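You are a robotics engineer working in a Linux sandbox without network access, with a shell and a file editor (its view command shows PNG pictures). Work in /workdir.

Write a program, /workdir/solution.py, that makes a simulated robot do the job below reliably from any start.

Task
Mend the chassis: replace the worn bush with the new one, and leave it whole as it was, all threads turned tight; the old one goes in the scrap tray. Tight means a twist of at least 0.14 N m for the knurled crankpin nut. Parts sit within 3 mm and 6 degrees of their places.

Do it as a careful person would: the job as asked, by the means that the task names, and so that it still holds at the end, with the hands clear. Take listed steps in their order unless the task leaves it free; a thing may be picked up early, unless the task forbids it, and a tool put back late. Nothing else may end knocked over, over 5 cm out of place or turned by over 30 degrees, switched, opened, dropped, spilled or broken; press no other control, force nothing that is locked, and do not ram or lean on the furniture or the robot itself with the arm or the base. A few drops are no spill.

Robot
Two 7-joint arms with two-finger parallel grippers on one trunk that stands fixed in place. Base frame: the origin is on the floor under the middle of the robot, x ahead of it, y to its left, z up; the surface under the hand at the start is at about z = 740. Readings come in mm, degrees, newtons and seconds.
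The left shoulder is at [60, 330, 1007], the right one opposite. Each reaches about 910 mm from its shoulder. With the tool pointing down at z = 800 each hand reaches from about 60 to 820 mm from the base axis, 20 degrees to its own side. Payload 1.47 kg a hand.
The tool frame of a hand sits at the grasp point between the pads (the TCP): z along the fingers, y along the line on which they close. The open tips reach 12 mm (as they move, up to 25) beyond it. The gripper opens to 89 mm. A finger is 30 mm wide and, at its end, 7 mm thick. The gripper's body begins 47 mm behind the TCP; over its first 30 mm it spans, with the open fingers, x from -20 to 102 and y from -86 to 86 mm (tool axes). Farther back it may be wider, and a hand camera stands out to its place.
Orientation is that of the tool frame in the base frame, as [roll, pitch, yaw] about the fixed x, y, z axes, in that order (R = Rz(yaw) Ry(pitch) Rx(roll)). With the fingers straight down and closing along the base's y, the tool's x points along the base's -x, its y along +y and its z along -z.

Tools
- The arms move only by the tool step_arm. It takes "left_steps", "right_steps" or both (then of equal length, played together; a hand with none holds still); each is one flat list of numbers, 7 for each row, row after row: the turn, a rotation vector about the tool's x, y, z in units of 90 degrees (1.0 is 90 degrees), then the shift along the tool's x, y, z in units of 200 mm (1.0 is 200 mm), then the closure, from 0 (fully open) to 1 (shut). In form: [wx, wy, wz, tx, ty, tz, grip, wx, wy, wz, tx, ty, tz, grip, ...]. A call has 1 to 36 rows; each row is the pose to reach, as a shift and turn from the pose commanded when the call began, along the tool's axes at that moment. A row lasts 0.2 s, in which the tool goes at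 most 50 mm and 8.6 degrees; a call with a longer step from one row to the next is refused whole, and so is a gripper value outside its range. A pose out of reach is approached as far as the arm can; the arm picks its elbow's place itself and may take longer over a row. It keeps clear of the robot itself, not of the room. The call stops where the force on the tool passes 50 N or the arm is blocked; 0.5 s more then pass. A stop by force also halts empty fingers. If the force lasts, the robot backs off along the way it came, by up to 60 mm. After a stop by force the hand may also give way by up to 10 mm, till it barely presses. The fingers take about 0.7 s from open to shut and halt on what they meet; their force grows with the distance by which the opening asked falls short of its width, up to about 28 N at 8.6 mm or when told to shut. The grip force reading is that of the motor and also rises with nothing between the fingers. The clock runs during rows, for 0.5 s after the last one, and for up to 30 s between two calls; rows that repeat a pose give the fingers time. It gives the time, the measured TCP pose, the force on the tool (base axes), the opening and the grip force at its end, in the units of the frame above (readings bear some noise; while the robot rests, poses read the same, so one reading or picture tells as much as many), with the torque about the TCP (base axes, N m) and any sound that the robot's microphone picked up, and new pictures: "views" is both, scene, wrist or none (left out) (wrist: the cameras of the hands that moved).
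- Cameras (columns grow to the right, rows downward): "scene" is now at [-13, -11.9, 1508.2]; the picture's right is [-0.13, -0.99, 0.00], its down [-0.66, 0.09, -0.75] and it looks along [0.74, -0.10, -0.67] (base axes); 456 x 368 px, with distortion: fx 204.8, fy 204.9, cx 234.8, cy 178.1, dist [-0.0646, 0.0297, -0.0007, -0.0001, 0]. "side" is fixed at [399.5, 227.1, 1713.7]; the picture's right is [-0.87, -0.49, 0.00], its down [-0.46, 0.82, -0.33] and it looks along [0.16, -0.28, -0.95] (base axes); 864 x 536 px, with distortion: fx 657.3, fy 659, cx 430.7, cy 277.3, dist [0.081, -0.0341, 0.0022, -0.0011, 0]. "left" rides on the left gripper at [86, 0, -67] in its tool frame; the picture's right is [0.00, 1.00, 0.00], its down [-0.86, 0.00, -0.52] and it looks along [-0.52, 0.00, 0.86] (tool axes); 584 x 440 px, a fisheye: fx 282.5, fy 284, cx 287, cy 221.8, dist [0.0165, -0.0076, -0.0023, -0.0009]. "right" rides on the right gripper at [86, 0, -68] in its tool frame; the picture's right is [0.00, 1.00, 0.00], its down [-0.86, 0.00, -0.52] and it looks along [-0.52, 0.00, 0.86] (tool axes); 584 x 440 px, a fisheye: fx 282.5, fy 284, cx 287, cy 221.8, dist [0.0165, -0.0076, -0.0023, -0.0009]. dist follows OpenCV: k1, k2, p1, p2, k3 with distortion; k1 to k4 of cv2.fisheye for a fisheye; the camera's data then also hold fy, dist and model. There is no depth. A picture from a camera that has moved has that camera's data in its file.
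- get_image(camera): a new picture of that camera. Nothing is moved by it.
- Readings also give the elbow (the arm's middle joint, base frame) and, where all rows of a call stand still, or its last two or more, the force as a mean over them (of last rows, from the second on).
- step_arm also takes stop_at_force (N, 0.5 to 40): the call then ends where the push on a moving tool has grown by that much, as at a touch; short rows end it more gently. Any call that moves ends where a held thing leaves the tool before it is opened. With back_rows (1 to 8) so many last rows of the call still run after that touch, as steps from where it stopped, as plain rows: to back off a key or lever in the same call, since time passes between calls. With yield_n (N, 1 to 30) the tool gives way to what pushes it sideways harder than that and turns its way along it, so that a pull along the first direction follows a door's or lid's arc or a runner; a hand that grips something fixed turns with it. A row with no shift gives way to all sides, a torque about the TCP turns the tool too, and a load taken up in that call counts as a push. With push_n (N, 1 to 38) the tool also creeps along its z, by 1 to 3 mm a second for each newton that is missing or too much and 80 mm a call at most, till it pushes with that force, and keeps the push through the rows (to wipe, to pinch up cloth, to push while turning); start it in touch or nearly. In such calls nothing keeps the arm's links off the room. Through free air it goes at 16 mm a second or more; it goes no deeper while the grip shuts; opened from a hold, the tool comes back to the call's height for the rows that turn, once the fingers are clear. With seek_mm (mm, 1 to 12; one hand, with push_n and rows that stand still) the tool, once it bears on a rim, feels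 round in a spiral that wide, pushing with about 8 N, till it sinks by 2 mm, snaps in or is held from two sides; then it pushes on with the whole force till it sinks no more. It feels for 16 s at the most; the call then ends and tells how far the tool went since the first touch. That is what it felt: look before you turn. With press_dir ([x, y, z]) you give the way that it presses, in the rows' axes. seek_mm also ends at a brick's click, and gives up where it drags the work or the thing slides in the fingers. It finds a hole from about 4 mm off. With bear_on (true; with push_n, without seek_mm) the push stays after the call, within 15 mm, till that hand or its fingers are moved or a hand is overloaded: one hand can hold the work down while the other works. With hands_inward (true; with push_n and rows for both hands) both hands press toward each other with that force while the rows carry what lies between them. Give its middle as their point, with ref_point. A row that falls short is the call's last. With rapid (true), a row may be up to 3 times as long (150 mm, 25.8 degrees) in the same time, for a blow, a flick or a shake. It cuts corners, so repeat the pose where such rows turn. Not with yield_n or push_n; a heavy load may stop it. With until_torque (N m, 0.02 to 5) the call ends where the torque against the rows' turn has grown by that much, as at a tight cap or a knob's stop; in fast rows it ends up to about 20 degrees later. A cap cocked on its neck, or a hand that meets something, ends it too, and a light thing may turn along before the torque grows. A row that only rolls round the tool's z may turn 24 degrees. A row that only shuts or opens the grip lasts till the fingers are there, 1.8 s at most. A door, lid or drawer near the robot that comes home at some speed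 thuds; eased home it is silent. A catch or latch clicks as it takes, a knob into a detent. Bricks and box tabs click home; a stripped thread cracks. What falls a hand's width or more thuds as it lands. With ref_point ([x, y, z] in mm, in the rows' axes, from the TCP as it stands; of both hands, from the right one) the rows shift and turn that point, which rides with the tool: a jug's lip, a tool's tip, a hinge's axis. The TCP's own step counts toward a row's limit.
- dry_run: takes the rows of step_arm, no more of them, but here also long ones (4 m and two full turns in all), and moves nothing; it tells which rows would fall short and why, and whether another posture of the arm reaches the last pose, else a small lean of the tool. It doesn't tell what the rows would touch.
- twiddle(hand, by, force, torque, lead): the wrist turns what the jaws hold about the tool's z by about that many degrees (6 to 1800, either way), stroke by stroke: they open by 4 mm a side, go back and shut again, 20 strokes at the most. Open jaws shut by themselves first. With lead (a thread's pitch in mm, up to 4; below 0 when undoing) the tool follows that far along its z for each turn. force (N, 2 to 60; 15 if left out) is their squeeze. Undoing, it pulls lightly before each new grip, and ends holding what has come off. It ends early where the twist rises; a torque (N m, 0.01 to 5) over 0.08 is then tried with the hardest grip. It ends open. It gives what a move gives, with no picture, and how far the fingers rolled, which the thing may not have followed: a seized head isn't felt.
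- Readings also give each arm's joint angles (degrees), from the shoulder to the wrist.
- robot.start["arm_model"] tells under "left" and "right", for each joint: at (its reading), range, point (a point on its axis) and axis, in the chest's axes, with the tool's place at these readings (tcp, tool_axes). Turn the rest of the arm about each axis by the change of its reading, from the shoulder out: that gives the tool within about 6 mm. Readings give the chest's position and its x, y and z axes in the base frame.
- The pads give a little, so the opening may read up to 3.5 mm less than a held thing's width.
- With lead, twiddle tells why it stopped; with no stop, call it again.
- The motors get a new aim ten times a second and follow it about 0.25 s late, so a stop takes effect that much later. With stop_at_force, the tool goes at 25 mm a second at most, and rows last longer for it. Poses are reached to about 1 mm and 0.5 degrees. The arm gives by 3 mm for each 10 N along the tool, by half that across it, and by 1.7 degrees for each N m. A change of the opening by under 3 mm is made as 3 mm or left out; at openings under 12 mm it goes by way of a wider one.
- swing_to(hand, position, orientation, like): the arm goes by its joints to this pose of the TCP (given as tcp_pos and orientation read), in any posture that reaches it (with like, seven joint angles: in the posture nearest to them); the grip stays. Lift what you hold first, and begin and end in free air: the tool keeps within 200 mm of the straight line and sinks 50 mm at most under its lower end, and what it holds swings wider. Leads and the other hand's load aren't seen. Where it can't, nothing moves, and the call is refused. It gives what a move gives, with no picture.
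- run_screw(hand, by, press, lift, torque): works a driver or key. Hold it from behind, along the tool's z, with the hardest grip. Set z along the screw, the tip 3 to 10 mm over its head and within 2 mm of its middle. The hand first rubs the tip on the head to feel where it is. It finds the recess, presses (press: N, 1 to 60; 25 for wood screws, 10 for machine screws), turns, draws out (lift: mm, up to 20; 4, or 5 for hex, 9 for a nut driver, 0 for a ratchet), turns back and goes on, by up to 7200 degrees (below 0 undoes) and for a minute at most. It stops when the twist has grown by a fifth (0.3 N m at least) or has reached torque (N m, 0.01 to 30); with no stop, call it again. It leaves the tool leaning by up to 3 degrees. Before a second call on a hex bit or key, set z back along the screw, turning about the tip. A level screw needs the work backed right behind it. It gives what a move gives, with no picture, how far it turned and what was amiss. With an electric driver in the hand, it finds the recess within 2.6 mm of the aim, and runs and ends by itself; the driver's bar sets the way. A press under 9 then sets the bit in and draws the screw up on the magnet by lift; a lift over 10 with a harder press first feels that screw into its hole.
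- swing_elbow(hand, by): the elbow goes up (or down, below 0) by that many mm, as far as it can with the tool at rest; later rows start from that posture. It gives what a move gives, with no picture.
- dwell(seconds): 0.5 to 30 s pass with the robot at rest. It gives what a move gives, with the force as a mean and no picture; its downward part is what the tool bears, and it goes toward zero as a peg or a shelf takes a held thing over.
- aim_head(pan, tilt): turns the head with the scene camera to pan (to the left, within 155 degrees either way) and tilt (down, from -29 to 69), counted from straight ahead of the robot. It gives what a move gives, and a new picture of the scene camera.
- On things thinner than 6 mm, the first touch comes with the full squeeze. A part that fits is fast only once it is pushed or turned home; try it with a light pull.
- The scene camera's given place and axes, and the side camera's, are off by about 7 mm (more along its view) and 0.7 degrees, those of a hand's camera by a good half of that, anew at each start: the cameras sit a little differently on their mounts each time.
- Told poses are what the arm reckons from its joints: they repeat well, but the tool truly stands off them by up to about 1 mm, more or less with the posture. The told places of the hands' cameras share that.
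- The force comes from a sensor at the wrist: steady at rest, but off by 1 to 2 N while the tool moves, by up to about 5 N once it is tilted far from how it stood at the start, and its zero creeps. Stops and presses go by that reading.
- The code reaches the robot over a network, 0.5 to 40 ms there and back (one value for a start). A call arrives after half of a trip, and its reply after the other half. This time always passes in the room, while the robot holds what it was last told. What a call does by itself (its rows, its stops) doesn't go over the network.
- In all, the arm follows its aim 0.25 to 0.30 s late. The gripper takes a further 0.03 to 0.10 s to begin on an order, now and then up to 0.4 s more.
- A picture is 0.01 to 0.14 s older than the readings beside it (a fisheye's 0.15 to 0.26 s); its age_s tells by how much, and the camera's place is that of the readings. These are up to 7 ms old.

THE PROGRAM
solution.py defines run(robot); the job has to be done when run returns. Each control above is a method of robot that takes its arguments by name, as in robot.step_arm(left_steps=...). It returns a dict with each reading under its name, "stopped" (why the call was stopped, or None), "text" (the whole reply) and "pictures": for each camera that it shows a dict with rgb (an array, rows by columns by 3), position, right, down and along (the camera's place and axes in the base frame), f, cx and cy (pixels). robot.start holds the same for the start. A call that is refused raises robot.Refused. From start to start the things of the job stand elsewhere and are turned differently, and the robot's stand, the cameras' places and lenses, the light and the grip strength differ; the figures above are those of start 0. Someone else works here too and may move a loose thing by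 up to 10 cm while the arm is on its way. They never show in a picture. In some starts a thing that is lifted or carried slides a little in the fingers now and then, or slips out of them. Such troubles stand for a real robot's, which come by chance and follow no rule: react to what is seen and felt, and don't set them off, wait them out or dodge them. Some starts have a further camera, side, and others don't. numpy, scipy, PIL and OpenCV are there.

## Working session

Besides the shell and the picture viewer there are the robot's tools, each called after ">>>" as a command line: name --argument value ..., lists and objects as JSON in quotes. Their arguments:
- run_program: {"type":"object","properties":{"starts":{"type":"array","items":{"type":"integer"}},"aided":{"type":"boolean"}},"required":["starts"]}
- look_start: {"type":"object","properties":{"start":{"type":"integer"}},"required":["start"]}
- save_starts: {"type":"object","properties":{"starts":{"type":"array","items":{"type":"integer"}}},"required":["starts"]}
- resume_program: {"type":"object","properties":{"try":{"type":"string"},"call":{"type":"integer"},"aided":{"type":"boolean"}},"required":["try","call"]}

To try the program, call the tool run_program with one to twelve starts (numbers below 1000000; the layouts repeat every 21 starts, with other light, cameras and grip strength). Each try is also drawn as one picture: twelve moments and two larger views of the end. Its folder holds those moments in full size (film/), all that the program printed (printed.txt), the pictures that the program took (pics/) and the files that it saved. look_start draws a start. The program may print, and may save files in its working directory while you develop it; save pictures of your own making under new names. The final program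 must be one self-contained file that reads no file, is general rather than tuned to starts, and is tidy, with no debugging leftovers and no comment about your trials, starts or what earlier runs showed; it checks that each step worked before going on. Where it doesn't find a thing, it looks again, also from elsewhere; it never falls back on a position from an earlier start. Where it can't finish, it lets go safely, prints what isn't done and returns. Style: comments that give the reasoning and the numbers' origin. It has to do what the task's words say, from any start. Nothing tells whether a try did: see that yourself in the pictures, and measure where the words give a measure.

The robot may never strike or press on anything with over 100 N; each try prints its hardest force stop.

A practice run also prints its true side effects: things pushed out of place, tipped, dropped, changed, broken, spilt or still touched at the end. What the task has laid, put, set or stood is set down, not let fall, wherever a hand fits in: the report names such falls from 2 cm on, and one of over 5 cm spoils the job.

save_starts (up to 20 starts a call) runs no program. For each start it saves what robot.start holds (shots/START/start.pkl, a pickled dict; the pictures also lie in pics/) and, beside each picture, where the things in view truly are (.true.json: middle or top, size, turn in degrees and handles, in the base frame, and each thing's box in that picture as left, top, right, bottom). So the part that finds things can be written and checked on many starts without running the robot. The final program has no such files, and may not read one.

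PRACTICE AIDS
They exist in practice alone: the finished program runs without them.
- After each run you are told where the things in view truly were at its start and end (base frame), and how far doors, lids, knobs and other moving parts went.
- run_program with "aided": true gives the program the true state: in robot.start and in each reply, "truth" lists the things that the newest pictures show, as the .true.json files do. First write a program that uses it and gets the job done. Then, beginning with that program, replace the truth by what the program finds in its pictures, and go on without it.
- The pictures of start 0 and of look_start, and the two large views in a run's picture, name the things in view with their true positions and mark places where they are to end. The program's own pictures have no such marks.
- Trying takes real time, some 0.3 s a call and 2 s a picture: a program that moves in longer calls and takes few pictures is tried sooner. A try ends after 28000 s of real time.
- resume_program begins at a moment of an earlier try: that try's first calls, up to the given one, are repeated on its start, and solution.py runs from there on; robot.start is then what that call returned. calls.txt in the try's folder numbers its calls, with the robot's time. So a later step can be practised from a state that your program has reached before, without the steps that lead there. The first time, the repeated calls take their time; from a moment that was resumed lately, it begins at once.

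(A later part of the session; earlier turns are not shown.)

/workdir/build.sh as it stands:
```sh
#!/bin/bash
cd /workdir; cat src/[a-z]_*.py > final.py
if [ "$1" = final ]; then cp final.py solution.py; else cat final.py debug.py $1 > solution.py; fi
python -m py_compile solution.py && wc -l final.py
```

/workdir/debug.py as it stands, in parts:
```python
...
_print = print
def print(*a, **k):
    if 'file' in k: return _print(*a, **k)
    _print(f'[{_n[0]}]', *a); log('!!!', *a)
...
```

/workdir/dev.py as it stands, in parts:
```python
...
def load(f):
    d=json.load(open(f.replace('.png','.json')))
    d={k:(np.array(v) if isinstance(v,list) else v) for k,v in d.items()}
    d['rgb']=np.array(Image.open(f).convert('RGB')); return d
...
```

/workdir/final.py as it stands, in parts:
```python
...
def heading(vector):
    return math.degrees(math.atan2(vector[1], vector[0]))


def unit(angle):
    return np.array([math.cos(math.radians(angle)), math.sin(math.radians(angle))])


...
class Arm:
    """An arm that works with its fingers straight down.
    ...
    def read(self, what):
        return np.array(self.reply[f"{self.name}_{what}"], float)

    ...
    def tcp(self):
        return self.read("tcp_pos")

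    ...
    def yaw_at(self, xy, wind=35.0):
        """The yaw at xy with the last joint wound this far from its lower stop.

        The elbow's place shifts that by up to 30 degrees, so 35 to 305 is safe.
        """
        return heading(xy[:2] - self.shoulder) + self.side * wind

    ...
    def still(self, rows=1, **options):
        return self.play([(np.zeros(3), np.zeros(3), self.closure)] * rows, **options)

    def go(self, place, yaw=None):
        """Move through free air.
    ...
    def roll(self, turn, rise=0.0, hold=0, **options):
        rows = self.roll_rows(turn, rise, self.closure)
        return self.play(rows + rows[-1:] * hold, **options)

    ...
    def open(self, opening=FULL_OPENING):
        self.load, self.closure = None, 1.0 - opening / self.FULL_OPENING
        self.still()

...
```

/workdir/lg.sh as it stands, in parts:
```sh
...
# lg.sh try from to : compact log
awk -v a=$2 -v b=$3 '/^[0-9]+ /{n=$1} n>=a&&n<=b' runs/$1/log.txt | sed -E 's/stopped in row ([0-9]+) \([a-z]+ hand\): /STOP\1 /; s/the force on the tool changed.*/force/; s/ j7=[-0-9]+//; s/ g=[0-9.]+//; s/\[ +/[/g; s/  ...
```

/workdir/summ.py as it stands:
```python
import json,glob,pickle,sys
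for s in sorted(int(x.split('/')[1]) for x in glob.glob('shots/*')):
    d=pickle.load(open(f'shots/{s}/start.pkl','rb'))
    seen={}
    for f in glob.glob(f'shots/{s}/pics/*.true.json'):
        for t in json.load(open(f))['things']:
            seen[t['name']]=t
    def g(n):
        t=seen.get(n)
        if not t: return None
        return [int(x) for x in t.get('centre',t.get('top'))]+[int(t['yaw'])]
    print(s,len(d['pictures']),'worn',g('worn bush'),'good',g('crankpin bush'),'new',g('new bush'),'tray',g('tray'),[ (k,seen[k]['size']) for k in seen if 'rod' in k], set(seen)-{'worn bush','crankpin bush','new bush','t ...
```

```bash
cd /workdir && cat src/e_job.py
```

```text
# ---------------------------------------------------------------- the job

class Job:
    """The steps of the job.  Each one can be begun again after a Trouble."""

    # Places (x, y to the hand's own side, z) from which a hand overlooks the table.
    LOOKOUTS = [(560, 130, 1020), (420, 300, 1000), (580, 290, 1000), (400, 0, 1000)]

    def __init__(self, robot):
        self.arms = [Arm(robot, "left"), Arm(robot, "right")]
        self.chassis = Thing("chassis", "green", CHASSIS)
        self.pins = [Thing("crankpin", "steel", [(0, 0, 0, 8, 89)]) for _ in range(2)]
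        self.tray = Thing("scrap tray", "red", TRAY)
        self.nuts = [Part(side + " nut", "steel", NUT) for side in ("left", "right")]
        self.rod = Part("rod", "steel", ROD)
        self.new = Part("new bush", "brass", BUSH)
        self.worn = Part("worn bush", "dark", BUSH)
        self.sound = Part("sound bush", "brass", BUSH)
        self.loose = [self.tray, self.rod, self.new, self.worn, self.sound, *self.nuts]

    def others(self, *left_out):
        held = [arm.load for arm in self.arms]
        return [thing for thing in (self.chassis, *self.pins, *self.loose)
                if thing.xy is not None and thing not in (*left_out, *held)]

    def nearest_arm(self, xy):
        return max(self.arms, key=lambda arm: arm.spare_reach(xy))

    def travel(self, arm, xy, yaw=None, z=CARRY):
        """Take the hand over everything to xy, with the other arm out of its way."""
        for other in self.arms:
            if other is not arm:
                other.retire()
        if arm.tcp[2] < CARRY - 15.0:
            arm.go(at(arm.tcp, CARRY))
        place = arm.toward(np.array(xy, float), z)
        arm.go(place, arm.yaw_at(place) if yaw is None else yaw)

    # ------------------------------------------------------------ finding

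    def lookouts(self, first):
        for x, y, z in self.LOOKOUTS:
            for arm in sorted(self.arms, key=lambda arm: arm is not first):
                self.travel(arm, (x, y * arm.side), z=z)
                arm.open()
                yield arm.look()

    def spot(self, view, thing, anywhere=False):
        """Look for a loose thing by colour and plan; True if its place was renewed."""
        # Near its last place means as far as someone may have moved it.
        centre, half = ((540.0, 0.0), (280.0, 560.0)) if anywhere else (thing.xy, thing.radius + 125.0)
        points = grid(centre, half, 2.5, TABLE + thing.height * 0.6)
        tint = view.tint(thing.colour, points)
        for other in self.others(thing):
            if other is self.chassis or getattr(other, "on_pin", False) or other.colour == thing.colour:
                tint = tint * ~other.hides(view, points)
        share, xy, turn = thing.match(view, points, tint)
        if share < 0.5:
            return False
        thing.xy, thing.turn, thing.z = xy, turn, TABLE
        return True

    def hunt(self, thing):
        first = self.arms[0] if thing.xy is None else self.nearest_arm(thing.xy)
        if not any(self.spot(view, thing, anywhere=True) for view in self.lookouts(first)):
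            raise Trouble(f"the {thing.name} is nowhere to be seen")

    def survey(self):
        """Find the chassis, the new bush and the tray to within a centimetre."""
        for arm in self.arms:
            arm.retire()
        self.chassis.xy = self.new.xy = self.tray.xy = None
        for view in self.lookouts(self.arms[0]):
            if self.chassis.xy is None and not self.find_chassis(view):
                continue
            if all([thing.xy is not None or self.spot(view, thing, anywhere=True)
                    for thing in (self.new, self.tray)]):
                return
        raise Trouble("the chassis, the new bush and the tray are not all to be seen")

    def find_chassis(self, view):
        wheels = Thing("wheels", "green", WHEELS)
        wheels.turn = 90.0      # so that the turn found points to the robot's left
        points = grid((600.0, 0.0), (260.0, 520.0), 4.0, WHEEL_TOP)
        share, xy, turn = wheels.match(view, points, view.tint("green", points))
        rims = np.vstack([ring(GREEN_RADIUS, 0.0, x=x, spacing=5.0) for x in (-100.0, 100.0)])
        (*xy, turn), score = fit_level(view, rims, WHEEL_TOP, [*xy, turn], (12, 12, 5), (2, 2, 1), "green")
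        # One wheel alone has a share of 0.36, and both in full view twice that.
        if share > 0.45 and score > 0.2:
            self.chassis.xy, self.chassis.turn = np.array(xy), turn
        return self.chassis.xy is not None

    def calibrate(self):
        """Measure each crankpin with the hand that will work on it."""
        chassis, found = self.chassis, []
        wheels = [(chassis.xy - WHEELBASE / 2 * unit(inward), inward)
                  for inward in (chassis.turn + 180.0, chassis.turn)]
        for nut, (hub, inward) in zip(self.nuts, wheels):
            nut.arm = self.nearest_arm(hub)
            found.append(self.circle(nut.arm, hub, inward))
        for arm in self.arms:
            if all(nut.arm is not arm for nut in self.nuts):
                self.circle(arm, *max(wheels, key=lambda wheel: arm.spare_reach(wheel[0])))
        hubs, pins = np.swapaxes(found, 0, 1)
        if abs(length(pins[0] - pins[1]) - WHEELBASE) > 3.0:
            raise Trouble("the crankpins as measured are not a rod's length apart")
        chassis.xy, chassis.turn = hubs.mean(axis=0), heading(pins[0] - pins[1])
        self.rod.home, self.rod.home_turn = pins.mean(axis=0), chassis.turn
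        self.rod.arm = self.nearest_arm(self.rod.home)
        self.rod.seat()
        for pin, nut, place in zip(self.pins, self.nuts, pins):
            pin.xy = nut.home = place
            nut.seat()

    def circle(self, arm, hub, inward):
        """Fit the camera's mount to views from all sides; returns (hub, crankpin).

        A wrong mount shifts the wheel to opposite sides in opposite views, and
        differently at different heights, which tells the two apart.
        """
        # On the near side of the hub the camera swings clear of what stands behind.
        centre = hub - [THROW, 0.0]
        self.travel(arm, centre + 80.0 * unit(inward), z=950.0)
        arm.open()
        views = [arm.look()]
        self.travel(arm, centre, z=865.0)
        views.append(arm.look())
        for _ in range(3):
            arm.roll(90.0 * arm.side)
            views.append(arm.look())
        arm.go(arm.toward(centre - [50.0, 0.0], 920.0))
        views.append(arm.look())
        arm.roll(-270.0 * arm.side)
        arm.mount, hub, pin = adjust(views, arm.mount, hub, inward)
        return hub, pin

    def tell_bushes_apart(self):
        """With the rod off: the worn bush is the dark one, the other is still brass."""
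        brass = []
        for nut in self.nuts:
            self.travel(nut.arm, nut.home)
            nut.arm.open()
            flange = ring(17.0, 4.0)[:, :3] + at(nut.home, SEAT)
            brass.append(nut.arm.look().tint("brass", flange).mean())
        if abs(brass[0] - brass[1]) < 0.25:
            raise Trouble("the two bushes look alike")
        duller, brighter = (self.nuts[index] for index in np.argsort(brass))
        for bush, nut in ((self.worn, duller), (self.new, duller), (self.sound, brighter)):
            bush.home, bush.arm = nut.home, nut.arm
        self.worn.seat()
        self.sound.seat()

    # ------------------------------------------------------------ handling

    def clearance(self, part, xy, z, yaw, *left_out):
        """The least gap between other things and the gripper, on the part at xy, z."""
        points = gripper_points(part.kind.width + 14.0) @ turned(yaw).T + at(xy, z + part.kind.grasp)
        return min(thing.gap(points).min() for thing in self.others(part, *left_out))

    def grasp_yaw(self, arm, part, xy, z, *left_out):
        """The yaw with room for the gripper that has the camera most toward the robot."""
        if part.round:
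            yaws = sorted((arm.yaw_at(xy, wind) for wind in range(35, 306, 10)),
                          key=lambda yaw: abs(yaw - arm.yaw) if arm.load else yaw * arm.side)
        else:
            yaws = sorted((arm.yaw_like(xy, part.turn + flip) for flip in (0.0, 180.0)),
                          key=lambda yaw: yaw * arm.side)
        if part.on_pin:
            return yaws[0]
        return max(yaws, key=lambda yaw: min(self.clearance(part, xy, z, yaw, *left_out), 12.0))

    def take(self, arm, part):
        """Close the fingers on the part, where it is seen to lie now."""
        yaw = self.grasp_yaw(arm, part, part.xy, part.z)
        self.travel(arm, part.xy, yaw)
        arm.open(part.kind.width + 14.0)
        if not part.on_pin:
            if not self.spot(arm.look(), part):
                self.hunt(part)
                raise Trouble(f"the {part.name} was no longer in its place")
            if arm.spare_reach(part.xy) < -10.0:
                raise Trouble(f"the {part.name} has left the {arm.name} hand's reach")
            yaw = self.grasp_yaw(arm, part, part.xy, part.z)
            if length(part.xy - arm.tcp[:2]) > 8.0 or abs(yaw - arm.yaw) > 10.0:
                arm.go(at(part.xy, CARRY), yaw)
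            # At this height the tips still clear the tray's rim.
            arm.go(at(part.xy, part.z + part.kind.grasp + 35.0), yaw)
        if not (part.on_pin and part.round and arm is part.arm):
            turn = part.turn
            if part.measure(arm.look(), 8.0) < 0.2:
                raise Trouble(f"the {part.name} does not show under the fingers")
            yaw += part.turn - turn
        arm.go(at(part.xy, arm.tcp[2]), yaw)
        z = part.z + part.kind.grasp
        if arm.feel_to(z, step=4.0) and arm.tcp[2] > z + 1.5:
            raise Trouble(f"the fingers met something over the {part.name}")
        arm.shut()
        if abs(arm.opening - part.kind.width) > 2.0:
            raise Trouble(f"the fingers closed to {arm.opening:.0f} mm on the {part.name}")
        arm.load, arm.grasp = part, arm.tcp[2] - part.z

    def lift(self, arm, part):
        if part.on_pin:
            # 10 N is well over the rod's weight, and well under what the pads hold.
            if arm.feel_to(STUD_TOP + arm.grasp + 6.0, force=10.0, step=3.0):
                raise Trouble(f"the {part.name} sticks on its pin")
            part.on_pin = False
        else:
            # A part may lie with its edge under a wheel; it is drawn out first.
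            ways = [unit(angle) for angle in range(0, 360, 15)]
            gaps = [self.chassis.gap(at(part.xy + 12.0 * way, TABLE + 40.0)) for way in ways]
            if part.round and max(gaps) < part.radius + 16.0:
                arm.go(arm.tcp + [0.0, 0.0, 3.0])
                arm.go(arm.tcp + at(15.0 * ways[np.argmax(gaps)], 0.0))
        arm.go(at(arm.tcp, CARRY))

    def set_down(self, arm, part, floor):
        """Lower the part until it bears, and only then let go."""
        z = floor + arm.grasp
        arm.go(at(arm.tcp, z + 18.0))
        if not arm.feel_to(z - 8.0) or arm.tcp[2] > z + 9.0:
            arm.go(at(arm.tcp, CARRY))
            raise Trouble(f"the {part.name} came to bear at the wrong height")
        arm.open(part.kind.width + 14.0)
        part.xy, part.z = arm.tcp[:2], floor
        arm.go(at(arm.tcp, CARRY))

    def free_place(self, part, near, arms):
        """A place on the table, near a given one, with room around the part."""
        places = grid((450.0, 50.0), (100.0, 340.0), 20.0, TABLE).reshape(-1, 3)
        places = places[np.min([arm.spare_reach(places[:, :2]) for arm in arms], axis=0) > 30.0]
        spine = np.linspace(-1, 1, 9)[:, None] * at(unit(part.turn), 0.0) * part.boxes[0, 1]
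        room = np.min([thing.gap(places[:, None] + spine).min(axis=1)
                       for thing in self.others(part)], axis=0)
        # 90 mm from its middle leave room for the gripper at any yaw.
        return places[np.argmax(4.0 * np.minimum(room, 90.0) - length(places[:, :2] - near))][:2]

    def park(self, arm, part, *also_for):
        """Put the held part down on a free place that these arms reach."""
        # A nut goes to its own side, so that the two are not mixed up.
        near = part.home + (part.home - self.rod.home) * (part in self.nuts)
        for _ in range(3):
            place = self.free_place(part, near, (arm, *also_for))
            self.travel(arm, place, self.grasp_yaw(arm, part, place, TABLE) if part.round else arm.yaw)
            view = arm.look()
            for thing in self.others(self.chassis, *self.pins):
                if thing.z == TABLE and view.shows(at(thing.xy, TABLE)):
                    self.spot(view, thing)
            if length(self.free_place(part, near, (arm, *also_for)) - place) < 45.0:
                break
        self.set_down(arm, part, TABLE)

    def fetch(self, part, goal, arms):
        """Lift the part with one of these arms that also reaches the goal."""
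        arm = max(arms, key=lambda arm: min(arm.spare_reach(goal), arm.spare_reach(part.xy)))
        if min(arm.spare_reach(goal), arm.spare_reach(part.xy)) < -10.0:
            # No hand reaches both, so the part changes hands on the table.
            arm, helper = max(arms, key=lambda arm: arm.spare_reach(goal)), self.nearest_arm(part.xy)
            self.take(helper, part)
            self.lift(helper, part)
            self.park(helper, part, arm)
        self.take(arm, part)
        self.lift(arm, part)
        return arm

    def put_on_pin(self, part, floor):
        """Carry the part to its home and slide it down until it rests at floor."""
        arm = self.fetch(part, part.home, [part.arm])
        yaw = arm.yaw_like(part.home, arm.yaw + part.home_turn - part.turn)
        self.travel(arm, part.home, None if part.round else yaw)
        part.xy, part.turn, part.z = arm.tcp[:2], part.home_turn, arm.tcp[2] - arm.grasp
        if part.measure(arm.look(), 4.0) < 0.2:
            raise Trouble(f"the {part.name} has shifted in the fingers")
        # The pads hold the rod square to the tool, more truly than a picture shows.
        arm.go(at(arm.tcp[:2] + part.home - part.xy, STUD_TOP + arm.grasp + 5.0),
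               None if part.round else arm.yaw_like(part.home, part.home_turn + 180.0 * round((yaw - part.home_turn) / 180.0)))
        z = floor + arm.grasp
        for _ in range(3):
            arm.feel_to(z - 8.0, force=6.0)
            if arm.tcp[2] < z + 2.0:
                arm.open(part.kind.width + 12.0)
                part.seat()
                return arm
            arm.still(8, push_n=8.0, seek_mm=4.0)
        raise Trouble(f"the {part.name} does not slide on to its pin")

    def check_seated(self, arm, part):
        self.travel(arm, part.home, None if part.round else arm.yaw)
        arm.open(60.0)
        height, score = part.height_on_pin(arm.look())
        if score < 0.2 or height > 2.0:
            raise Trouble(f"the {part.name} is not seen on its seat")

    # ------------------------------------------------------------ threads

    def stroke(self, arm, way, **options):
        """Turn the nut through the wrist's whole range: way 1 undoes, -1 tightens.

        Returns how far it turned, and why it stopped short, if it did.
        """
        begin, end = arm.roll_range()[::way]
        arm.regrip(begin - arm.yaw, NUT.width + 10.0)
        if abs(arm.opening - NUT.width) > 2.0:
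            raise Trouble("the nut is not between the fingers")
        begin = arm.yaw
        stopped = arm.roll(end - begin, PITCH * (end - begin) / 360.0, **options)
        return abs(arm.yaw - begin), stopped

    def remove_nut(self, nut):
        arm = nut.arm
        if nut.on_pin:
            self.take(arm, nut)
            arm.load = None
            # The thread is 6 turns long; a light pull tells when the nut is free.
            turns, bottom = 0.0, arm.tcp[2]
            while True:
                turns += self.stroke(arm, 1)[0] / 360.0
                if turns < 6.1:
                    continue
                if not arm.feel_to(STUD_TOP + NUT.grasp + 3.0, force=6.0, step=1.5):
                    break
                if turns > 13.0:
                    raise Trouble(f"the {nut.name} does not come off")
                arm.open(NUT.width + 10.0)
                arm.feel_to(bottom + 6.0 * PITCH)
            arm.load, nut.on_pin = nut, False
            arm.go(at(arm.tcp, CARRY))
            self.park(arm, nut)

    def fit_nut(self, nut):
        arm = nut.arm
        if nut.on_pin:
            self.travel(arm, nut.home)
            arm.open(NUT.width + 12.0)
        else:
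            self.put_on_pin(nut, THREAD_TOP)
        # With the fingers open the hand takes up its place on the stud's axis.
        arm.go(at(nut.home, THREAD_TOP + NUT.grasp - 1.0))
        for _ in range(10):
            if self.stroke(arm, -1, until_torque=0.1)[1] and self.tighten(arm):
                arm.open(NUT.width + 12.0)
                return self.check_seated(arm, nut)
            if arm.tcp[2] < SHOULDER + NUT.grasp - 2.0:
                arm.open(NUT.width + 10.0)
                arm.go(at(nut.home, SHOULDER + NUT.grasp))
        raise Trouble(f"the {nut.name} does not get tight")

    def tighten(self, arm):
        """Turn on in small steps; True once the wrist bears enough twist."""
        arm.open(NUT.width + 10.0)
        arm.roll(np.mean(arm.roll_range()) + 50.0 - arm.yaw, hold=1)
        idle = arm.read("moment")[2]
        arm.shut()
        twists = []
        # The twist grows by about 0.006 N m a degree once the nut bears.
        for _ in range(20):
            arm.roll(-4.0, hold=2)
            twists.append(arm.read("moment")[2] - idle)
            if np.mean(twists[-2:]) >= TIGHT and len(twists) > 1:
                return True
        # Weak pads slip before that, at a twist which is then enough or not.
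        return np.mean(twists[-5:]) >= TIGHT_ENOUGH

    # ------------------------------------------------------------ steps

    def remove_rod(self):
        rod = self.rod
        if rod.on_pin:
            self.take(rod.arm, rod)
            self.lift(rod.arm, rod)
            self.park(rod.arm, rod)

    def scrap_worn_bush(self):
        tray, worn = self.tray, self.worn
        arm = self.fetch(worn, tray.xy, self.arms)
        for _ in range(3):
            aimed = tray.xy
            self.travel(arm, aimed, self.grasp_yaw(arm, worn, aimed, TRAY_FLOOR, tray))
            if not self.spot(arm.look(), tray):
                break
            if length(tray.xy - arm.tcp[:2]) < 12.0:
                return self.set_down(arm, worn, TRAY_FLOOR)
        self.park(arm, worn)
        self.hunt(tray)
        raise Trouble("the tray was no longer in its place")

    def fit(self, part):
        arm = self.put_on_pin(part, part.kind.seat)
        self.check_seated(arm, part)

    def steps(self):
        yield "finding the things", self.survey
        yield "measuring the chassis", self.calibrate
        for nut in self.nuts:
            yield f"taking off the {nut.name}", lambda nut=nut: self.remove_nut(nut)
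        yield "taking off the rod", self.remove_rod
        yield "picking out the worn bush", self.tell_bushes_apart
        yield "putting the worn bush in the tray", self.scrap_worn_bush
        yield "fitting the new bush", lambda: self.fit(self.new)
        yield "fitting the rod", lambda: self.fit(self.rod)
        for nut in self.nuts:
            yield f"tightening the {nut.name}", lambda nut=nut: self.fit_nut(nut)

    def let_go(self):
        """Put down what is held, or open where it is borne, and rise."""
        for arm in self.arms:
            part = arm.load
            if part and not part.on_pin:
                self.park(arm, part)
            elif arm.tcp[2] < CARRY - 5.0:
                arm.open(max(arm.opening + 4.0, 38.0))
                arm.go(at(arm.tcp, CARRY))

    def attempt(self, step):
        """Run a step, again if need be; False if it is given up."""
        for _ in range(6):
            try:
                self.let_go()
                step()
                return True
            except Trouble as trouble:
                print(f"Trouble: {trouble}.")
        return False


def run(robot):
    job = Job(robot)
    steps = list(job.steps())
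    while steps and job.attempt(steps[0][1]):
        steps.pop(0)
    job.attempt(lambda: [arm.retire() for arm in job.arms])
    print("Not done: " + ", ".join(name for name, _ in steps) + "." if steps else "The chassis is mended.")
```

```bash
cd /workdir && ls runs runs/012* | head -60 && python summ.py 2>/dev/null | head -40; cat dev.py; cat lib.py | head -80
```

```text
runs:
002_start0
003_start0
004_start0
005_start0
006_start0
007_start0
008_start0
009_start0
010_start0
011_start0
011_start9
012_start13
012_start17
012_start18
012_start2
012_start3
012_start5

runs/012_start13:
calls.txt
film
film.png
log.txt
looks.pkl
pics
printed.txt
solution.py

runs/012_start17:
calls.txt
film
film.png
log.txt
looks.pkl
pics
printed.txt
solution.py

runs/012_start18:
calls.txt
film
film.png
log.txt
looks.pkl
pics
printed.txt
solution.py

runs/012_start2:
calls.txt
film
film.png
log.txt
looks.pkl
pics
printed.txt
solution.py

runs/012_start3:
0 4 worn [659, 80, 808, -90] good [659, -120, 808, -90] new [732, 236, 747, -63] tray [521, -252, 744, -109] [('short coupling rod', [236.0, 36.0, 10.0])] set()
1 4 worn [659, 130, 808, -90] good [659, -70, 808, -90] new [550, 226, 747, -43] tray [512, -162, 744, -113] [('short coupling rod', [236.0, 36.0, 10.0])] set()
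2 4 worn [609, 230, 808, -90] good [609, 30, 808, -90] new [699, 380, 747, -86] tray [625, -203, 744, -89] [('short coupling rod', [236.0, 36.0, 10.0])] set()
3 4 worn [659, 30, 808, -90] good [659, -170, 808, -90] new [484, 102, 747, 62] tray [561, -23, 744, 87] [('short coupling rod', [236.0, 36.0, 10.0])] set()
4 4 worn [609, 180, 808, -90] good [609, -20, 808, -90] new [506, 106, 747, -176] tray [495, -251, 744, -91] [('short coupling rod', [236.0, 36.0, 10.0])] set()
5 4 worn [609, 30, 808, -90] good [609, -170, 808, -90] new [488, 258, 747, 28] tray [521, -371, 744, -65] [('short coupling rod', [236.0, 36.0, 10.0])] set()
6 4 worn [609, 130, 808, -90] good [609, -70, 808, -90] new [661, 297, 747, -176] tray [697, -333, 744, -121] [('short coupling rod', [236.0, 36.0, 10.0])] set()
7 4 worn [609, 30, 808, -90] good [609, -170, 808, -90] new [605, 230, 747, -33] tray [567, -349, 744, -93] [('short coupling rod', [236.0, 36.0, 10.0])] set()
8 4 worn [609, 180, 808, -90] good [609, -20, 808, -90] new [523, 308, 747, 137] tray [600, -283, 744, -87] [('short coupling rod', [236.0, 36.0, 10.0])] set()
9 4 worn [659, 180, 808, -90] good [659, -20, 808, -90] new [602, 143, 747, 6] tray [635, -241, 744, -90] [('short coupling rod', [236.0, 36.0, 10.0])] set()
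10 4 worn [609, 230, 808, -90] good [609, 30, 808, -90] new [514, 281, 747, -166] tray [627, -176, 744, -74] [('short coupling rod', [236.0, 36.0, 10.0])] set()
11 4 worn [659, 180, 808, -90] good [659, -20, 808, -90] new [560, 259, 747, 90] tray [590, -198, 744, -52] [('short coupling rod', [236.0, 36.0, 10.0])] {'chassis leaflet'}
12 4 worn [609, 80, 808, -90] good [609, -120, 808, -90] new [458, 263, 747, -75] tray [593, -336, 744, -81] [('short coupling rod', [236.0, 36.0, 10.0])] set()
13 4 worn [659, 130, 808, -90] good [659, -70, 808, -90] new [707, 363, 747, 107] tray [647, -264, 744, -74] [('short coupling rod', [236.0, 36.0, 10.0])] {'ashpan', 'fire bar'}
14 4 worn [659, 180, 808, -90] good [659, -20, 808, -90] new [637, 325, 747, 144] tray [687, -282, 744, -74] [('short coupling rod', [236.0, 36.0, 10.0])] set()
15 4 worn [659, 180, 808, -90] good [659, -20, 808, -90] new [605, 309, 747, 113] tray [709, -261, 744, -53] [('short coupling rod', [236.0, 36.0, 10.0])] set()
16 4 worn [609, 130, 808, -90] good [609, -70, 808, -90] new [430, 271, 747, -168] tray [514, -303, 744, -117] [('short coupling rod', [236.0, 36.0, 10.0])] set()
17 4 worn [659, 230, 808, -90] good [659, 30, 808, -90] new [664, 380, 747, -138] tray [530, -180, 744, -91] [('short coupling rod', [236.0, 36.0, 10.0])] set()
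18 4 worn [659, 230, 808, -90] good [659, 30, 808, -90] new [539, 335, 747, 25] tray [714, -222, 744, -52] [('short coupling rod', [236.0, 36.0, 10.0])] {'fire bar'}
19 4 worn [609, 180, 808, -90] good [609, -20, 808, -90] new [510, 388, 747, 178] tray [499, -103, 744, -91] [('short coupling rod', [236.0, 36.0, 10.0])] set()
import glob, json, pickle, sys
src=''.join(open(f).read() for f in sorted(glob.glob('/workdir/src/[a-z]_*.py')))
exec(compile(src,'solution','exec'))
from PIL import Image
def load(f):
    d=json.load(open(f.replace('.png','.json')))
    d={k:(np.array(v) if isinstance(v,list) else v) for k,v in d.items()}
    d['rgb']=np.array(Image.open(f).convert('RGB')); return d
def hand_of(p,w,off=(86,0,-67.5)):
    A=np.array([p['right'],p['down'],p['along']]); T=np.array([[0,1,0],[-.857,0,-.516],[-.516,0,.857]])
    R=A.T@T; return (p['position']-R@np.array(off),R,w)
def hv(f,w=60,mount=np.zeros(6)):
    p=load(f); return View(p,mount,hand_of(p,w))
def overlay(v,ptss,half=45,sc=4,centre=None,label=''):
    uv=[v.project(p) for p in ptss]; c=np.round(np.vstack(uv).mean(0) if centre is None else centre).astype(int)
    M=np.array([[sc,0,(half-c[0])*sc],[0,sc,(half-c[1])*sc]],float)
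    im=cv2.warpAffine(v.picture['rgb'],M,(2*half*sc,2*half*sc),flags=cv2.INTER_CUBIC)
    for u,p in zip(uv,ptss):
        for q,s in zip(u,v.shows(p)):
            q=M@np.r_[q,1]; cv2.circle(im,(int(round(q[0])),int(round(q[1]))),1,(0,255,255) if s else (255,0,0),-1)
    cv2.putText(im,label,(2,12),0,0.45,(255,255,0)); return im
def save(ims,n,f='/tmp/a.png'):
    h=max(i.shape[0] for i in ims); w=max(i.shape[1] for i in ims)
    W=np.zeros((h*((len(ims)+n-1)//n),w*n,3),np.uint8)
    for k,i in enumerate(ims): W[(k//n)*h:(k//n)*h+i.shape[0],(k%n)*w:(k%n)*w+i.shape[1]]=i
    Image.fromarray(W).save(f)
import numpy as np, cv2, math
from scipy.spatial.transform import Rotation as Rot
NUT='knurled crankpin nut'
def down(yaw=0.0):
    return Rot.from_euler('xyz',[180,0,180+yaw],degrees=True).as_matrix()
def clos(w): return float(np.clip(1-w/88.7,0,1))
def truth(r,name):
    return [t for t in r.get('truth',[]) if t['name']==name]
def wrap(a): return (a+180)%360-180
class Arm:
    def __init__(s,robot,h):
        s.r=robot; s.h=h; s.last=robot.start; s.grip=clos(s.width) if robot.start[h+'_gripper_force']<10 else 1.0
        s.side=1 if h=='left' else -1
        s.cp,s.cR=s.pos,s.rot
        guess=s.side*(s.last[h+'_joint angles'][6]+150)
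        s.yaw=guess+wrap(s.last[h+'_orientation'][2]-180-guess)
    pos=property(lambda s:np.array(s.last[s.h+'_tcp_pos'],float))
    rot=property(lambda s:Rot.from_euler('xyz',s.last[s.h+'_orientation'],degrees=True).as_matrix())
    width=property(lambda s:s.last[s.h+'_width'])
    j7=property(lambda s:s.last[s.h+'_joint angles'][6])
    force=property(lambda s:np.array(s.last[s.h+'_wrist_force'],float))
    moment=property(lambda s:np.array(s.last[s.h+'_moment'],float))
    def easy(s,p): return math.degrees(math.atan2(p[1]-330*s.side,p[0]-60))+35*s.side
    def show(s,tag=''):
        r,h=s.last,s.h
        print(f"{tag} t={r['time_s']} {h[0]} p={r[h+'_tcp_pos']} e={np.round(s.pos-s.cp,1).tolist()} yaw={s.yaw:.0f} j7={s.j7:.0f} F={r[h+'_wrist_force']} Mz={r[h+'_moment'][2]} w={r[h+'_width']} {(r['stopped'] or '')[:60]}".replace(', ',','))
        for l in r['text'].split('\n'):
            if not l.startswith(('left_','right_','chest','head pan','time_s','stopped in')) and 'joints allow' not in l: print('    |',l[:300])
    def send(s,poses,tag='',**k):
        """poses: (position, yaw, grip)"""
        flat=[]
        R0=down(s.yaw); fix=Rot.from_matrix(s.cR.T@R0)
        for p,y,g in poses:
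            w=(fix*Rot.from_euler('z',s.yaw-y,degrees=True)).as_rotvec(degrees=True)
            flat+=[float(x)/90 for x in w]+[float(x)/200 for x in s.cR.T@(p-s.cp)]+[float(g)]
        s.last=s.r.step_arm(**{s.h+'_steps':flat},**{'views':'none',**k})
        p0,y0=s.cp,s.yaw
        s.cp,s.yaw,s.grip=poses[-1]; s.cp=np.array(s.cp,float)
        if s.last['stopped'] or 'push_n' in k or 'yield_n' in k:
            d=s.cp-p0
            if 'seek_mm' in k or 'yield_n' in k: s.cp=s.pos
            elif 'push_n' in k: s.cp[2]=s.pos[2]
            elif np.linalg.norm(d)>1: s.cp=p0+d*np.dot(s.pos-p0,d)/np.dot(d,d)
            if abs(s.yaw-y0)>0.5:
                m=s.last[s.h+'_orientation'][2]-180; mid=(s.yaw+y0)/2; s.yaw=mid+wrap(m-mid)
        s.cR=down(s.yaw)
        if tag or 'out of reach' in s.last['text']: s.show(tag)
        return s.last
    def move(s,p=None,yaw=None,grip=None,step=40,astep=8,hold=0,**k):
        p=s.cp if p is None else np.array(p,float); yaw=s.yaw if yaw is None else yaw
        g=s.grip if grip is None else grip
        n=max(1,math.ceil(np.linalg.norm(p-s.cp)/step),math.ceil(abs(yaw-s.yaw)/astep))
        return s.send([(s.cp+(p-s.cp)*i/n,s.yaw+(yaw-s.yaw)*i/n,g) for i in list(range(1,n+1))+[n]*hold],**k)
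    def roll(s,yaw,dz=0,**k): return s.move(s.cp+[0,0,dz],yaw,astep=23,**k)
    def still(s,n=1,grip=None,**k): return s.move(grip=grip,hold=n-1,**k)
    def up(s,dz,**k): return s.move(s.cp+[0,0,dz],**k)
    def pic(s): return s.r.get_image(camera=s.h)
    def tr(s,name):
        print('     T',[(t['centre'],t['yaw'],t['tilt']) for t in truth(s.pic(),name)])
    def span(s):
        mid=s.yaw-s.side*s.j7*1.05
        return mid-160,mid+160
def undo(a):
    lo,hi=a.span()
    for i in range(7):
        a.still(1,grip=clos(36)); a.roll(lo); a.still(1,grip=1)
        a.roll(hi,1.25*(hi-lo)/360,tag='undo' if i in (0,6) else '')
def park(a,xy,zt,w,yaw=None):
    yaw=a.easy(xy) if yaw is None else yaw
    a.roll(yaw)
    a.move([xy[0],xy[1],a.cp[2]])
    a.move([xy[0],xy[1],zt+6])
    a.move([xy[0],xy[1],zt-6],step=1,stop_at_force=3,tag='down')
    a.still(1,grip=clos(w))
    a.up(30,hold=1,views='wrist')
```

```bash
cd /workdir && python - <<'E'
import pickle, numpy as np
s=pickle.load(open('shots/0/start.pkl','rb'))
print(s.keys())
import pprint
pprint.pprint(s['arm_model'])
print(s['text'][:3000])
E
```

```text
dict_keys(['stopped', 'text', 'time_s', 'left_tcp_pos', 'left_orientation', 'left_wrist_force', 'left_moment', 'left_width', 'left_gripper_force', 'left_joint angles', 'left_elbow', 'right_tcp_pos', 'right_orientation', 'right_wrist_force', 'right_moment', 'right_width', 'right_gripper_force', 'right_joint angles', 'right_elbow', 'chest position', 'chest axes', 'head pan, tilt', 'pictures', 'arm_model'])
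{'left': {'at': [40.28, -12.31, -13.27, 114.35, -2.84, 77.69, -152.11],
          'axis': [[0.0, 0.0, -1.0],
                   [0.6465, 0.7629, 0.0],
                   [0.1627, -0.1379, -0.977],
                   [0.4581, 0.8875, -0.049],
                   [-0.8632, 0.4574, 0.2137],
                   [0.4681, 0.8837, -0.0006],
                   [0.0008, 0.0003, 1.0]],
          'point': [[60.0, 330.0, 0.0],
                    [60.0, 330.0, 0.0],
                    [12.3, 370.4, 286.3],
                    [58.2, 347.3, 297.2],
                    [370.3, 186.4, 299.6],
                    [370.3, 186.4, 299.6],
                    [437.4, 150.8, 202.5]],
          'range': [[-175.0, 175.0],
                    [-116.0, 118.0],
                    [-175.0, 175.0],
                    [-3.0, 181.0],
                    [-175.0, 175.0],
                    [-95.0, 178.0],
                    [-175.0, 175.0]],
          'slides': [False, False, False, False, False, False, False],
          'tcp': [437.3, 150.7, 52.7],
          'tool_axes': [[-1.0, 0.0003, 0.0008],
                        [0.0003, 1.0, -0.0003],
                        [-0.0008, -0.0003, -1.0]]},
 'right': {'at': [78.9, -35.16, -46.81, 125.11, -25.19, 81.49, -138.15],
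           'axis': [[0.0, 0.0, 1.0],
                    [-0.9813, 0.1926, 0.0],
                    [-0.1109, -0.565, 0.8176],
                    [-0.5568, 0.7167, 0.4198],
                    [0.7372, 0.6593, -0.1478],
                    [-0.6668, 0.7453, -0.0012],
                    [0.0009, -0.0008, -1.0]],
           'point': [[60.0, -330.0, 0.0],
                     [60.0, -330.0, 0.0],
                     [27.5, -495.6, 239.6],
                     [70.7, -474.1, 260.2],
                     [352.9, -265.9, 279.0],
                     [352.9, -265.9, 279.0],
                     [409.6, -215.3, 182.0]],
           'range': [[-175.0, 175.0],
                     [-116.0, 118.0],
                     [-175.0, 175.0],
                     [-3.0, 181.0],
                     [-175.0, 175.0],
                     [-95.0, 178.0],
                     [-175.0, 175.0]],
           'slides': [False, False, False, False, False, False, False],
           'tcp': [409.7, -215.4, 32.2],
           'tool_axes': [[-1.0, 0.0005, -0.0009],
                         [0.0005, 1.0, -0.0008],
                         [0.0009, -0.0008, -1.0]]}}
time_s: 0.0
left_tcp_pos: [437.2, 151.0, 1059.8]
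left_orientation: [180.0, 0.0, 180.0]
left_wrist_force: [0.0, 0.0, 0.0]
left_moment: [0.0, 0.0, 0.0]
left_width: 88.7
left_gripper_force: 0.1
left_joint angles: [40.3, -12.3, -13.3, 114.4, -2.8, 77.7, -152.1]
left_elbow: [58.0, 346.9, 1304.0]
right_tcp_pos: [409.9, -215.4, 1039.4]
right_orientation: [180.0, 0.1, 180.0]
right_wrist_force: [0.0, 0.0, 0.0]
right_moment: [0.0, 0.0, 0.0]
right_width: 88.7
right_gripper_force: 0.1
right_joint angles: [78.9, -35.2, -46.8, 125.1, -25.2, 81.5, -138.2]
right_elbow: [70.9, -473.9, 1267.1]
chest position: [-0.1, -0.0, 1007.0]
chest axes: [[1.0, 0.0004, 0.0], [-0.0004, 1.0, 0.0], [0.0, 0.0, 1.0]]
head pan, tilt: [-7.6, 41.8]
```

```bash
cd /workdir && head -c 1500 runs/012_start13/calls.txt; echo; cat runs/012_start13/printed.txt | cut -c1-220 | head -30; awk '/^[0-9]+ /{print}' runs/012_start13/log.txt | sed -E 's/ F=.*Mz=[-0-9.]+//; s/ g=[0-9.]+//; s/\[ +/[/g; s/ +/ /g' | cut -c1-150 | grep " l " | awk 'NR%3==0' | head -70
```

```text
1 1.6 s step_arm
2 4.2 s step_arm
3 7.3 s step_arm
4 10.3 s step_arm
5 11.8 s step_arm
6 12.6 s step_arm
7 16.1 s step_arm
8 16.8 s step_arm
9 17.6 s step_arm
10 19.5 s step_arm
11 21.1 s step_arm
12 22.5 s step_arm
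13 23.2 s step_arm
14 24.6 s step_arm
15 25.4 s step_arm
16 26.7 s step_arm
17 27.5 s step_arm
18 28.5 s step_arm
19 29.2 s step_arm
20 32.2 s step_arm
21 39.0 s step_arm
22 43.3 s step_arm
23 44.1 s step_arm
24 44.8 s step_arm
25 46.1 s step_arm
26 46.9 s step_arm
27 48.3 s step_arm
28 49.0 s step_arm
29 50.4 s step_arm
30 51.1 s step_arm
31 52.5 s step_arm
32 53.3 s step_arm
33 54.4 s step_arm
34 55.2 s step_arm
35 58.2 s step_arm
36 65.0 s step_arm
37 67.5 s step_arm
38 68.7 s step_arm
39 69.4 s step_arm
40 71.8 s step_arm
41 72.7 s step_arm
42 74.7 s step_arm
43 78.0 s step_arm
44 82.8 s step_arm
45 86.2 s step_arm
46 90.8 s step_arm
47 94.2 s step_arm
48 98.9 s step_arm
49 102.3 s step_arm
50 107.2 s step_arm
51 110.5 s step_arm
52 115.2 s step_arm
53 118.5 s step_arm
54 123.4 s step_arm
55 126.7 s step_arm
56 128.5 s step_arm
57 129.2 s step_arm
58 131.2 s step_arm
59 132.0 s step_arm
60 133.3 s step_arm
61 136.3 s step_arm
62 137.4 s step_arm
63 138.4 s step_arm
64 139.5 s step_arm
65 141.5 s step_arm
66 144.4 s step_arm
67 148.0 s step_arm
68 149.9 s step_arm
69 150.7 s step_arm
70 153.0 s step_arm
71 154.2 s step_arm
72 158.9 s step_arm
73 162.4 s step_arm
74 167.0 s step_arm
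75 170.4 s step_arm
76 175.0 s step_arm
77 179.2 s step_arm
78 184.8 s step_arm

[114] Trouble: the left hand fell short of [ 340.  310. 1000.]: stopped in row 10 (left hand): the arm was blocked (forearm on something outside); the commanded pose is now the measured one.
[118] Trouble: the left hand fell short of [ 340.  310. 1000.]: stopped in row 10 (left hand): the arm was blocked (forearm on something outside); the commanded pose is now the measured one.
[122] Trouble: the left hand fell short of [ 340.  310. 1000.]: stopped in row 10 (left hand): the arm was blocked (forearm on something outside); the commanded pose is now the measured one.
[126] Trouble: the left hand fell short of [ 340.  310. 1000.]: stopped in row 10 (left hand): the arm was blocked (forearm on something outside); the commanded pose is now the measured one.
[130] Trouble: the left hand fell short of [ 340.  310. 1000.]: stopped in row 10 (left hand): the arm was blocked (forearm on something outside); the commanded pose is now the measured one.
[131] Trouble: the left hand fell short of [659. 130. 875.]: out of reach.
[132] Trouble: a move was refused: -0.04735062006764368 is not a number from 0 to 1.
[133] Trouble: a move was refused: -0.04735062006764368 is not a number from 0 to 1.
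[134] Trouble: a move was refused: -0.04735062006764368 is not a number from 0 to 1.
[135] Trouble: a move was refused: -0.04735062006764368 is not a number from 0 to 1.
[136] Trouble: a move was refused: -0.04735062006764368 is not a number from 0 to 1.
[137] Trouble: a move was refused: -0.04735062006764368 is not a number from 0 to 1.
[137] Not done: picking out the worn bush, putting the worn bush in the tray, fitting the new bush, fitting the rod, tightening the left nut, tightening the right nut.
calls 137 real 380
5 12s l still<open<lookouts n1 p=[559.9 128.4 1021. ] yaw=13 j7=-155 w=88.9 
8 17s l still<open<circle n1 p=[660.9 50.2 949.5] yaw=10 j7=-158 w=88.9 
11 21s l still<look<look n1 p=[661.9 130.8 865.3] yaw=16 j7=-163 w=88.9 
14 25s l roll<circle<new n4 p=[661.6 130.5 865.8] yaw=197 j7=8 w=88.9 
17 28s l still<look<look n1 p=[661.5 130.6 865.4] yaw=286 j7=95 w=88.9 
20 32s l roll<circle<new n12 p=[611.6 130.3 919.8] yaw=16 j7=-159 w=88.9 
38 69s l still<open<take n1 p=[658.3 129.7 873.8] yaw=17 j7=-162 w=40.3 
41 73s l still<shut<take n1 p=[659.4 129.8 843.6] yaw=16 j7=-164 w=25.9 
44 83s l regrip<stroke<remove_nut n17 p=[659.2 130.1 844.8] yaw=33 j7=-148 w=25.9 
47 94s l roll<stroke<remove_nut n14 p=[659.5 130.1 846.5] yaw=353 j7=160 w=25.6 
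50 107s l regrip<stroke<remove_nut n17 p=[659.1 129.9 848.6] yaw=34 j7=-148 w=25.9 
53 118s l roll<stroke<remove_nut n14 p=[659.7 130. 850.2] yaw=354 j7=160 w=25.9 
56 128s l feel_to<remove_nut<<lambda> n6 p=[659.1 130.3 858.2] yaw=354 j7=160 w=25.6 
59 132s l still<look<look n1 p=[551.1 270.9 874.6] yaw=298 j7=84 w=25.6 
62 137s l feel_to<set_down<park n6 p=[551.3 270.9 768.1] yaw=298 j7=80 w=25.6 stopped in row 3 (left hand): the force on the tool changed by as much a
65 142s l go<retire<travel n7 p=[340. 310.3 999.6] yaw=300 j7=79 w=39.6 
97 232s l still<open<take n1 p=[660.2 32.3 875.4] yaw=90 j7=-41 w=29.5 
100 237s l feel_to<take<remove_rod n12 p=[659.4 29.1 831.9] yaw=89 j7=-41 w=29.5 
103 241s l go<lift<remove_rod n1 p=[659.7 29.5 874.4] yaw=89 j7=-42 w=15.8 
106 246s l go<set_down<park n3 p=[509.4 48.5 784.9] yaw=89 j7=-21 w=15.8 
109 252s l still<open<set_down n1 p=[509.9 49.2 767.3] yaw=89 j7=-20 w=29.5 
112 256s l still<open<tell_bushes_apart n1 p=[659.5 130.4 874.9] yaw=16 j7=-115 w=88.9 
115 262s l go<travel<tell_bushes_apart n8 p=[658.3 128. 875.7] yaw=16 j7=-116 w=88.9 
118 267s l go<retire<travel n10 p=[407.3 269.2 973.3] yaw=27 j7=-100 w=88.9 stopped in row 10 (left hand): the arm was blocked (forearm on something o
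121 270s l still<look<look n1 p=[658.8 128.5 875.2] yaw=17 j7=-116 w=88.9 
124 276s l still<open<tell_bushes_apart n1 p=[659.1 130.1 874.8] yaw=17 j7=-117 w=88.9 
127 283s l go<travel<tell_bushes_apart n9 p=[659.3 130.3 875.3] yaw=16 j7=-119 w=88.9 
130 289s l go<retire<travel n10 p=[376.5 285.8 989.4] yaw=29 j7=-106 w=88.9 stopped in row 10 (left hand): the arm was blocked (forearm on something o
133 291s l still<open<let_go n1 p=[668.9 124.4 868. ] yaw=17 j7=-120 w=88.9 
136 291s l still<open<let_go n1 p=[668.9 124.4 868. ] yaw=17 j7=-120 w=88.9 
```

```bash
cd /workdir && cat > x1.py <<'E'

def run(robot):
    a = Arm(robot, "left"); b = Arm(robot, "right")
    def show(t, a=a):
        r = a.reply
        e = a.read("elbow"); d = unit(heading(a.tcp[:2] - a.shoulder))
        off = (e[:2] - a.shoulder) @ [-d[1], d[0]]
        _print(t, r['time_s'], a.name, a.tcp, a.read('orientation'), a.read('joint angles'), e, f"aside={off:.0f}", r['stopped'], [l for l in r['text'].split('\n') if not l.startswith(('left_','right_','chest','head pan','time_s'))])
    show('start'); show('start', b)
    a.reply = robot.swing_elbow(hand="left", by=200); show('swing')
    a.reply = robot.swing_elbow(hand="left", by=200); show('swing')
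    b.reply = robot.swing_elbow(hand="right", by=200); show('swing', b)
    a.still(); show('still')
    for i in range(2):
        a.go(np.array([340., 310, 1000]), a.yaw_at(np.array([340., 310, 1000]))); show('rest')
        a.go(np.array([659., 130, 900]), a.yaw_at(np.array([659., 130, 1000]))); show('out')
        a.roll(270); show('roll')
        a.roll(-270); show('roll')
        a.go(np.array([450., 50, 900]), 89); show('in')
        a.go(np.array([450., 50, 820]), 89); show('in')
        a.go(np.array([659., 130, 900]), a.yaw_at(np.array([659., 130, 1000]))); show('out')
        a.reply = robot.swing_elbow(hand="left", by=200); show('swing')
E
./build.sh x1.py
```

```text
1049 final.py
```

>>> resume_program --try "012_start13" --call 112

```text
start 13: the program ran to its end; ended at 298 s after 20 calls; force stops 0; side effects: none; picture: runs/013_start13/film.png
truly, at the start (base frame, mm): new bush middle [707.0, 363.0, 747.0], turned 107.0 degrees; crankpin bush middle [659.0, -70.0, 808.0], turned -90.0 degrees; short coupling rod middle [659.0, 30.0, 810.0], turned -90.0 degrees; knurled crankpin nut middle [659.0, 130.0, 822.0], turned -90.0 degrees; knurled crankpin nut middle [659.0, -70.0, 822.0], turned -90.0 degrees; worn bush middle [659.0, 130.0, 808.0], turned -90.0 degrees; tray top [647.0, -264.0, 744.0], turned -74.0 degrees; fire bar middle [445.0, -653.0, 764.0], turned 0.0 degrees; fire bar middle [445.0, -620.0, 764.0], turned 0.0 degrees; fire bar middle [445.0, -686.0, 764.0], turned 0.0 degrees; fire bar middle [445.0, -587.0, 764.0], turned 0.0 degrees; fire bar middle [445.0, -719.0, 764.0], turned 0.0 degrees; ashpan middle [452.0, -855.0, 765.0], turned -90.0 degrees
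truly, at the end (base frame, mm): new bush middle [707.0, 363.0, 747.0], turned 107.0 degrees; crankpin bush middle [659.0, -70.0, 808.0], turned -90.0 degrees; short coupling rod middle [510.0, 50.0, 745.0], turned -91.0 degrees; knurled crankpin nut middle [551.0, 271.0, 746.0], turned -69.0 degrees; knurled crankpin nut middle [532.0, -150.0, 746.0], turned -31.0 degrees; worn bush middle [659.0, 130.0, 808.0], turned -90.0 degrees; tray top [647.0, -264.0, 744.0], turned -74.0 degrees; chassis leaflet middle [903.0, -5.0, 873.0], turned -98.0 degrees; fire bar middle [445.0, -587.0, 764.0], turned 0.0 degrees; scrap tray middle [647.0, -264.0, 754.0], turned -74.0 degrees; fire bar middle [445.0, -620.0, 764.0], turned 0.0 degrees; fire bar middle [445.0, -653.0, 764.0], turned 0.0 degrees
90.5] [140.8 -45.5 -90.8 117.4 -49.4  70.9 -19.8] [ 256.1  422.1 1212. ] aside=189 None ["left joints allow a turn about the tool's z of: [160.0, -220.0]"]
in 275.2 left [449.8  50.  820.3] [179.6  -0.2 -91.2] [ 145.7  -50.5 -101.2  120.7  -57.6   62.9  -16.9] [ 280.8  419.1 1186.1] aside=201 None ["left joints allow a turn about the tool's z of: [160.0, -210.0]"]
out 277.8 left [659.2 128.8 900.6] [ 180.    -0.1 -163.7] [ 156.   -63.9 -100.9   74.6  -61.9   87.4 -116.4] [ 324.9  392.1 1127. ] aside=143 None ["left joints allow a turn about the tool's z of: [60.0, -300.0]"]
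swing 279.3 left [659.1 129.5 901.6] [ 180.     0.  -163.6] [ 173.6  -40.3 -143.8   78.   -24.2   69.4 -131.9] [ 284.1  323.9 1203. ] aside=65 None ['left hand out of reach, approached as far as the arm can: row 1']
rest 281.8 left [338.9 310.2 997.7] [-179.6    0.5 -149. ] [ 145.6   47.2 -150.9  145.4   21.6   78.2 -167.1] [ -76.9  204.9 1240. ] aside=-134 None ["left joints allow a turn about the tool's z of: [20.0, -360.0]"]
out 284.4 left [658.9 129.1 897.5] [ 180.    -0.4 -163.6] [ 166.6  -45.3 -131.7   77.2  -33.6   72.4 -127.1] [ 296.1  346.1 1188. ] aside=90 None ["left joints allow a turn about the tool's z of: [50.0, -300.0]"]
roll 287.3 left [658.8 129.2 897.9] [-179.6   -0.1  106.6] [ 168.2  -44.1 -134.5   77.3  -31.3   71.8  141.9] [ 293.1  339.8 1192. ] aside=83 None ["left joints allow a turn about the tool's z of: [330.0, -30.0]"]
roll 290.3 left [658.1 129.7 897.7] [ 179.9   -0.2 -163.7] [ 155.4  -65.4  -99.1   75.1  -63.8   88.4 -115.6] [ 327.   395.1 1120.8] aside=147 None ["left joints allow a turn about the tool's z of: [60.0, -300.0]"]
in 292.8 left [451.   49.4 900.7] [180.    0.2 -90.8] [141.1 -46.2 -90.6 116.8 -49.8  71.6 -20. ] [ 258.   422.  1208.9] aside=190 None ["left joints allow a turn about the tool's z of: [160.0, -220.0]"]
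in 294.0 left [449.4  48.2 819.7] [179.9  -0.3 -90.9] [ 146.   -50.  -101.5  120.9  -57.6   62.3  -16.4] [ 280.   417.2 1187.3] aside=200 None ["left joints allow a turn about the tool's z of: [160.0, -210.0]"]
out 296.5 left [659.3 130.4 899.6] [ 179.9   -0.2 -163.5] [ 155.9  -63.8 -101.1   74.7  -61.7   87.3 -116.2] [ 325.   392.  1127.2] aside=143 None ["left joints allow a turn about the tool's z of: [60.0, -300.0]"]
swing 298.0 left [659.4 130.9 900.3] [ 179.8    0.  -163.3] [ 174.3  -40.1 -145.1   78.1  -23.3   69.1 -132.2] [ 283.1  322.  1204.2] aside=63 None ['left hand out of reach, approached as far as the arm can: row 1']
```

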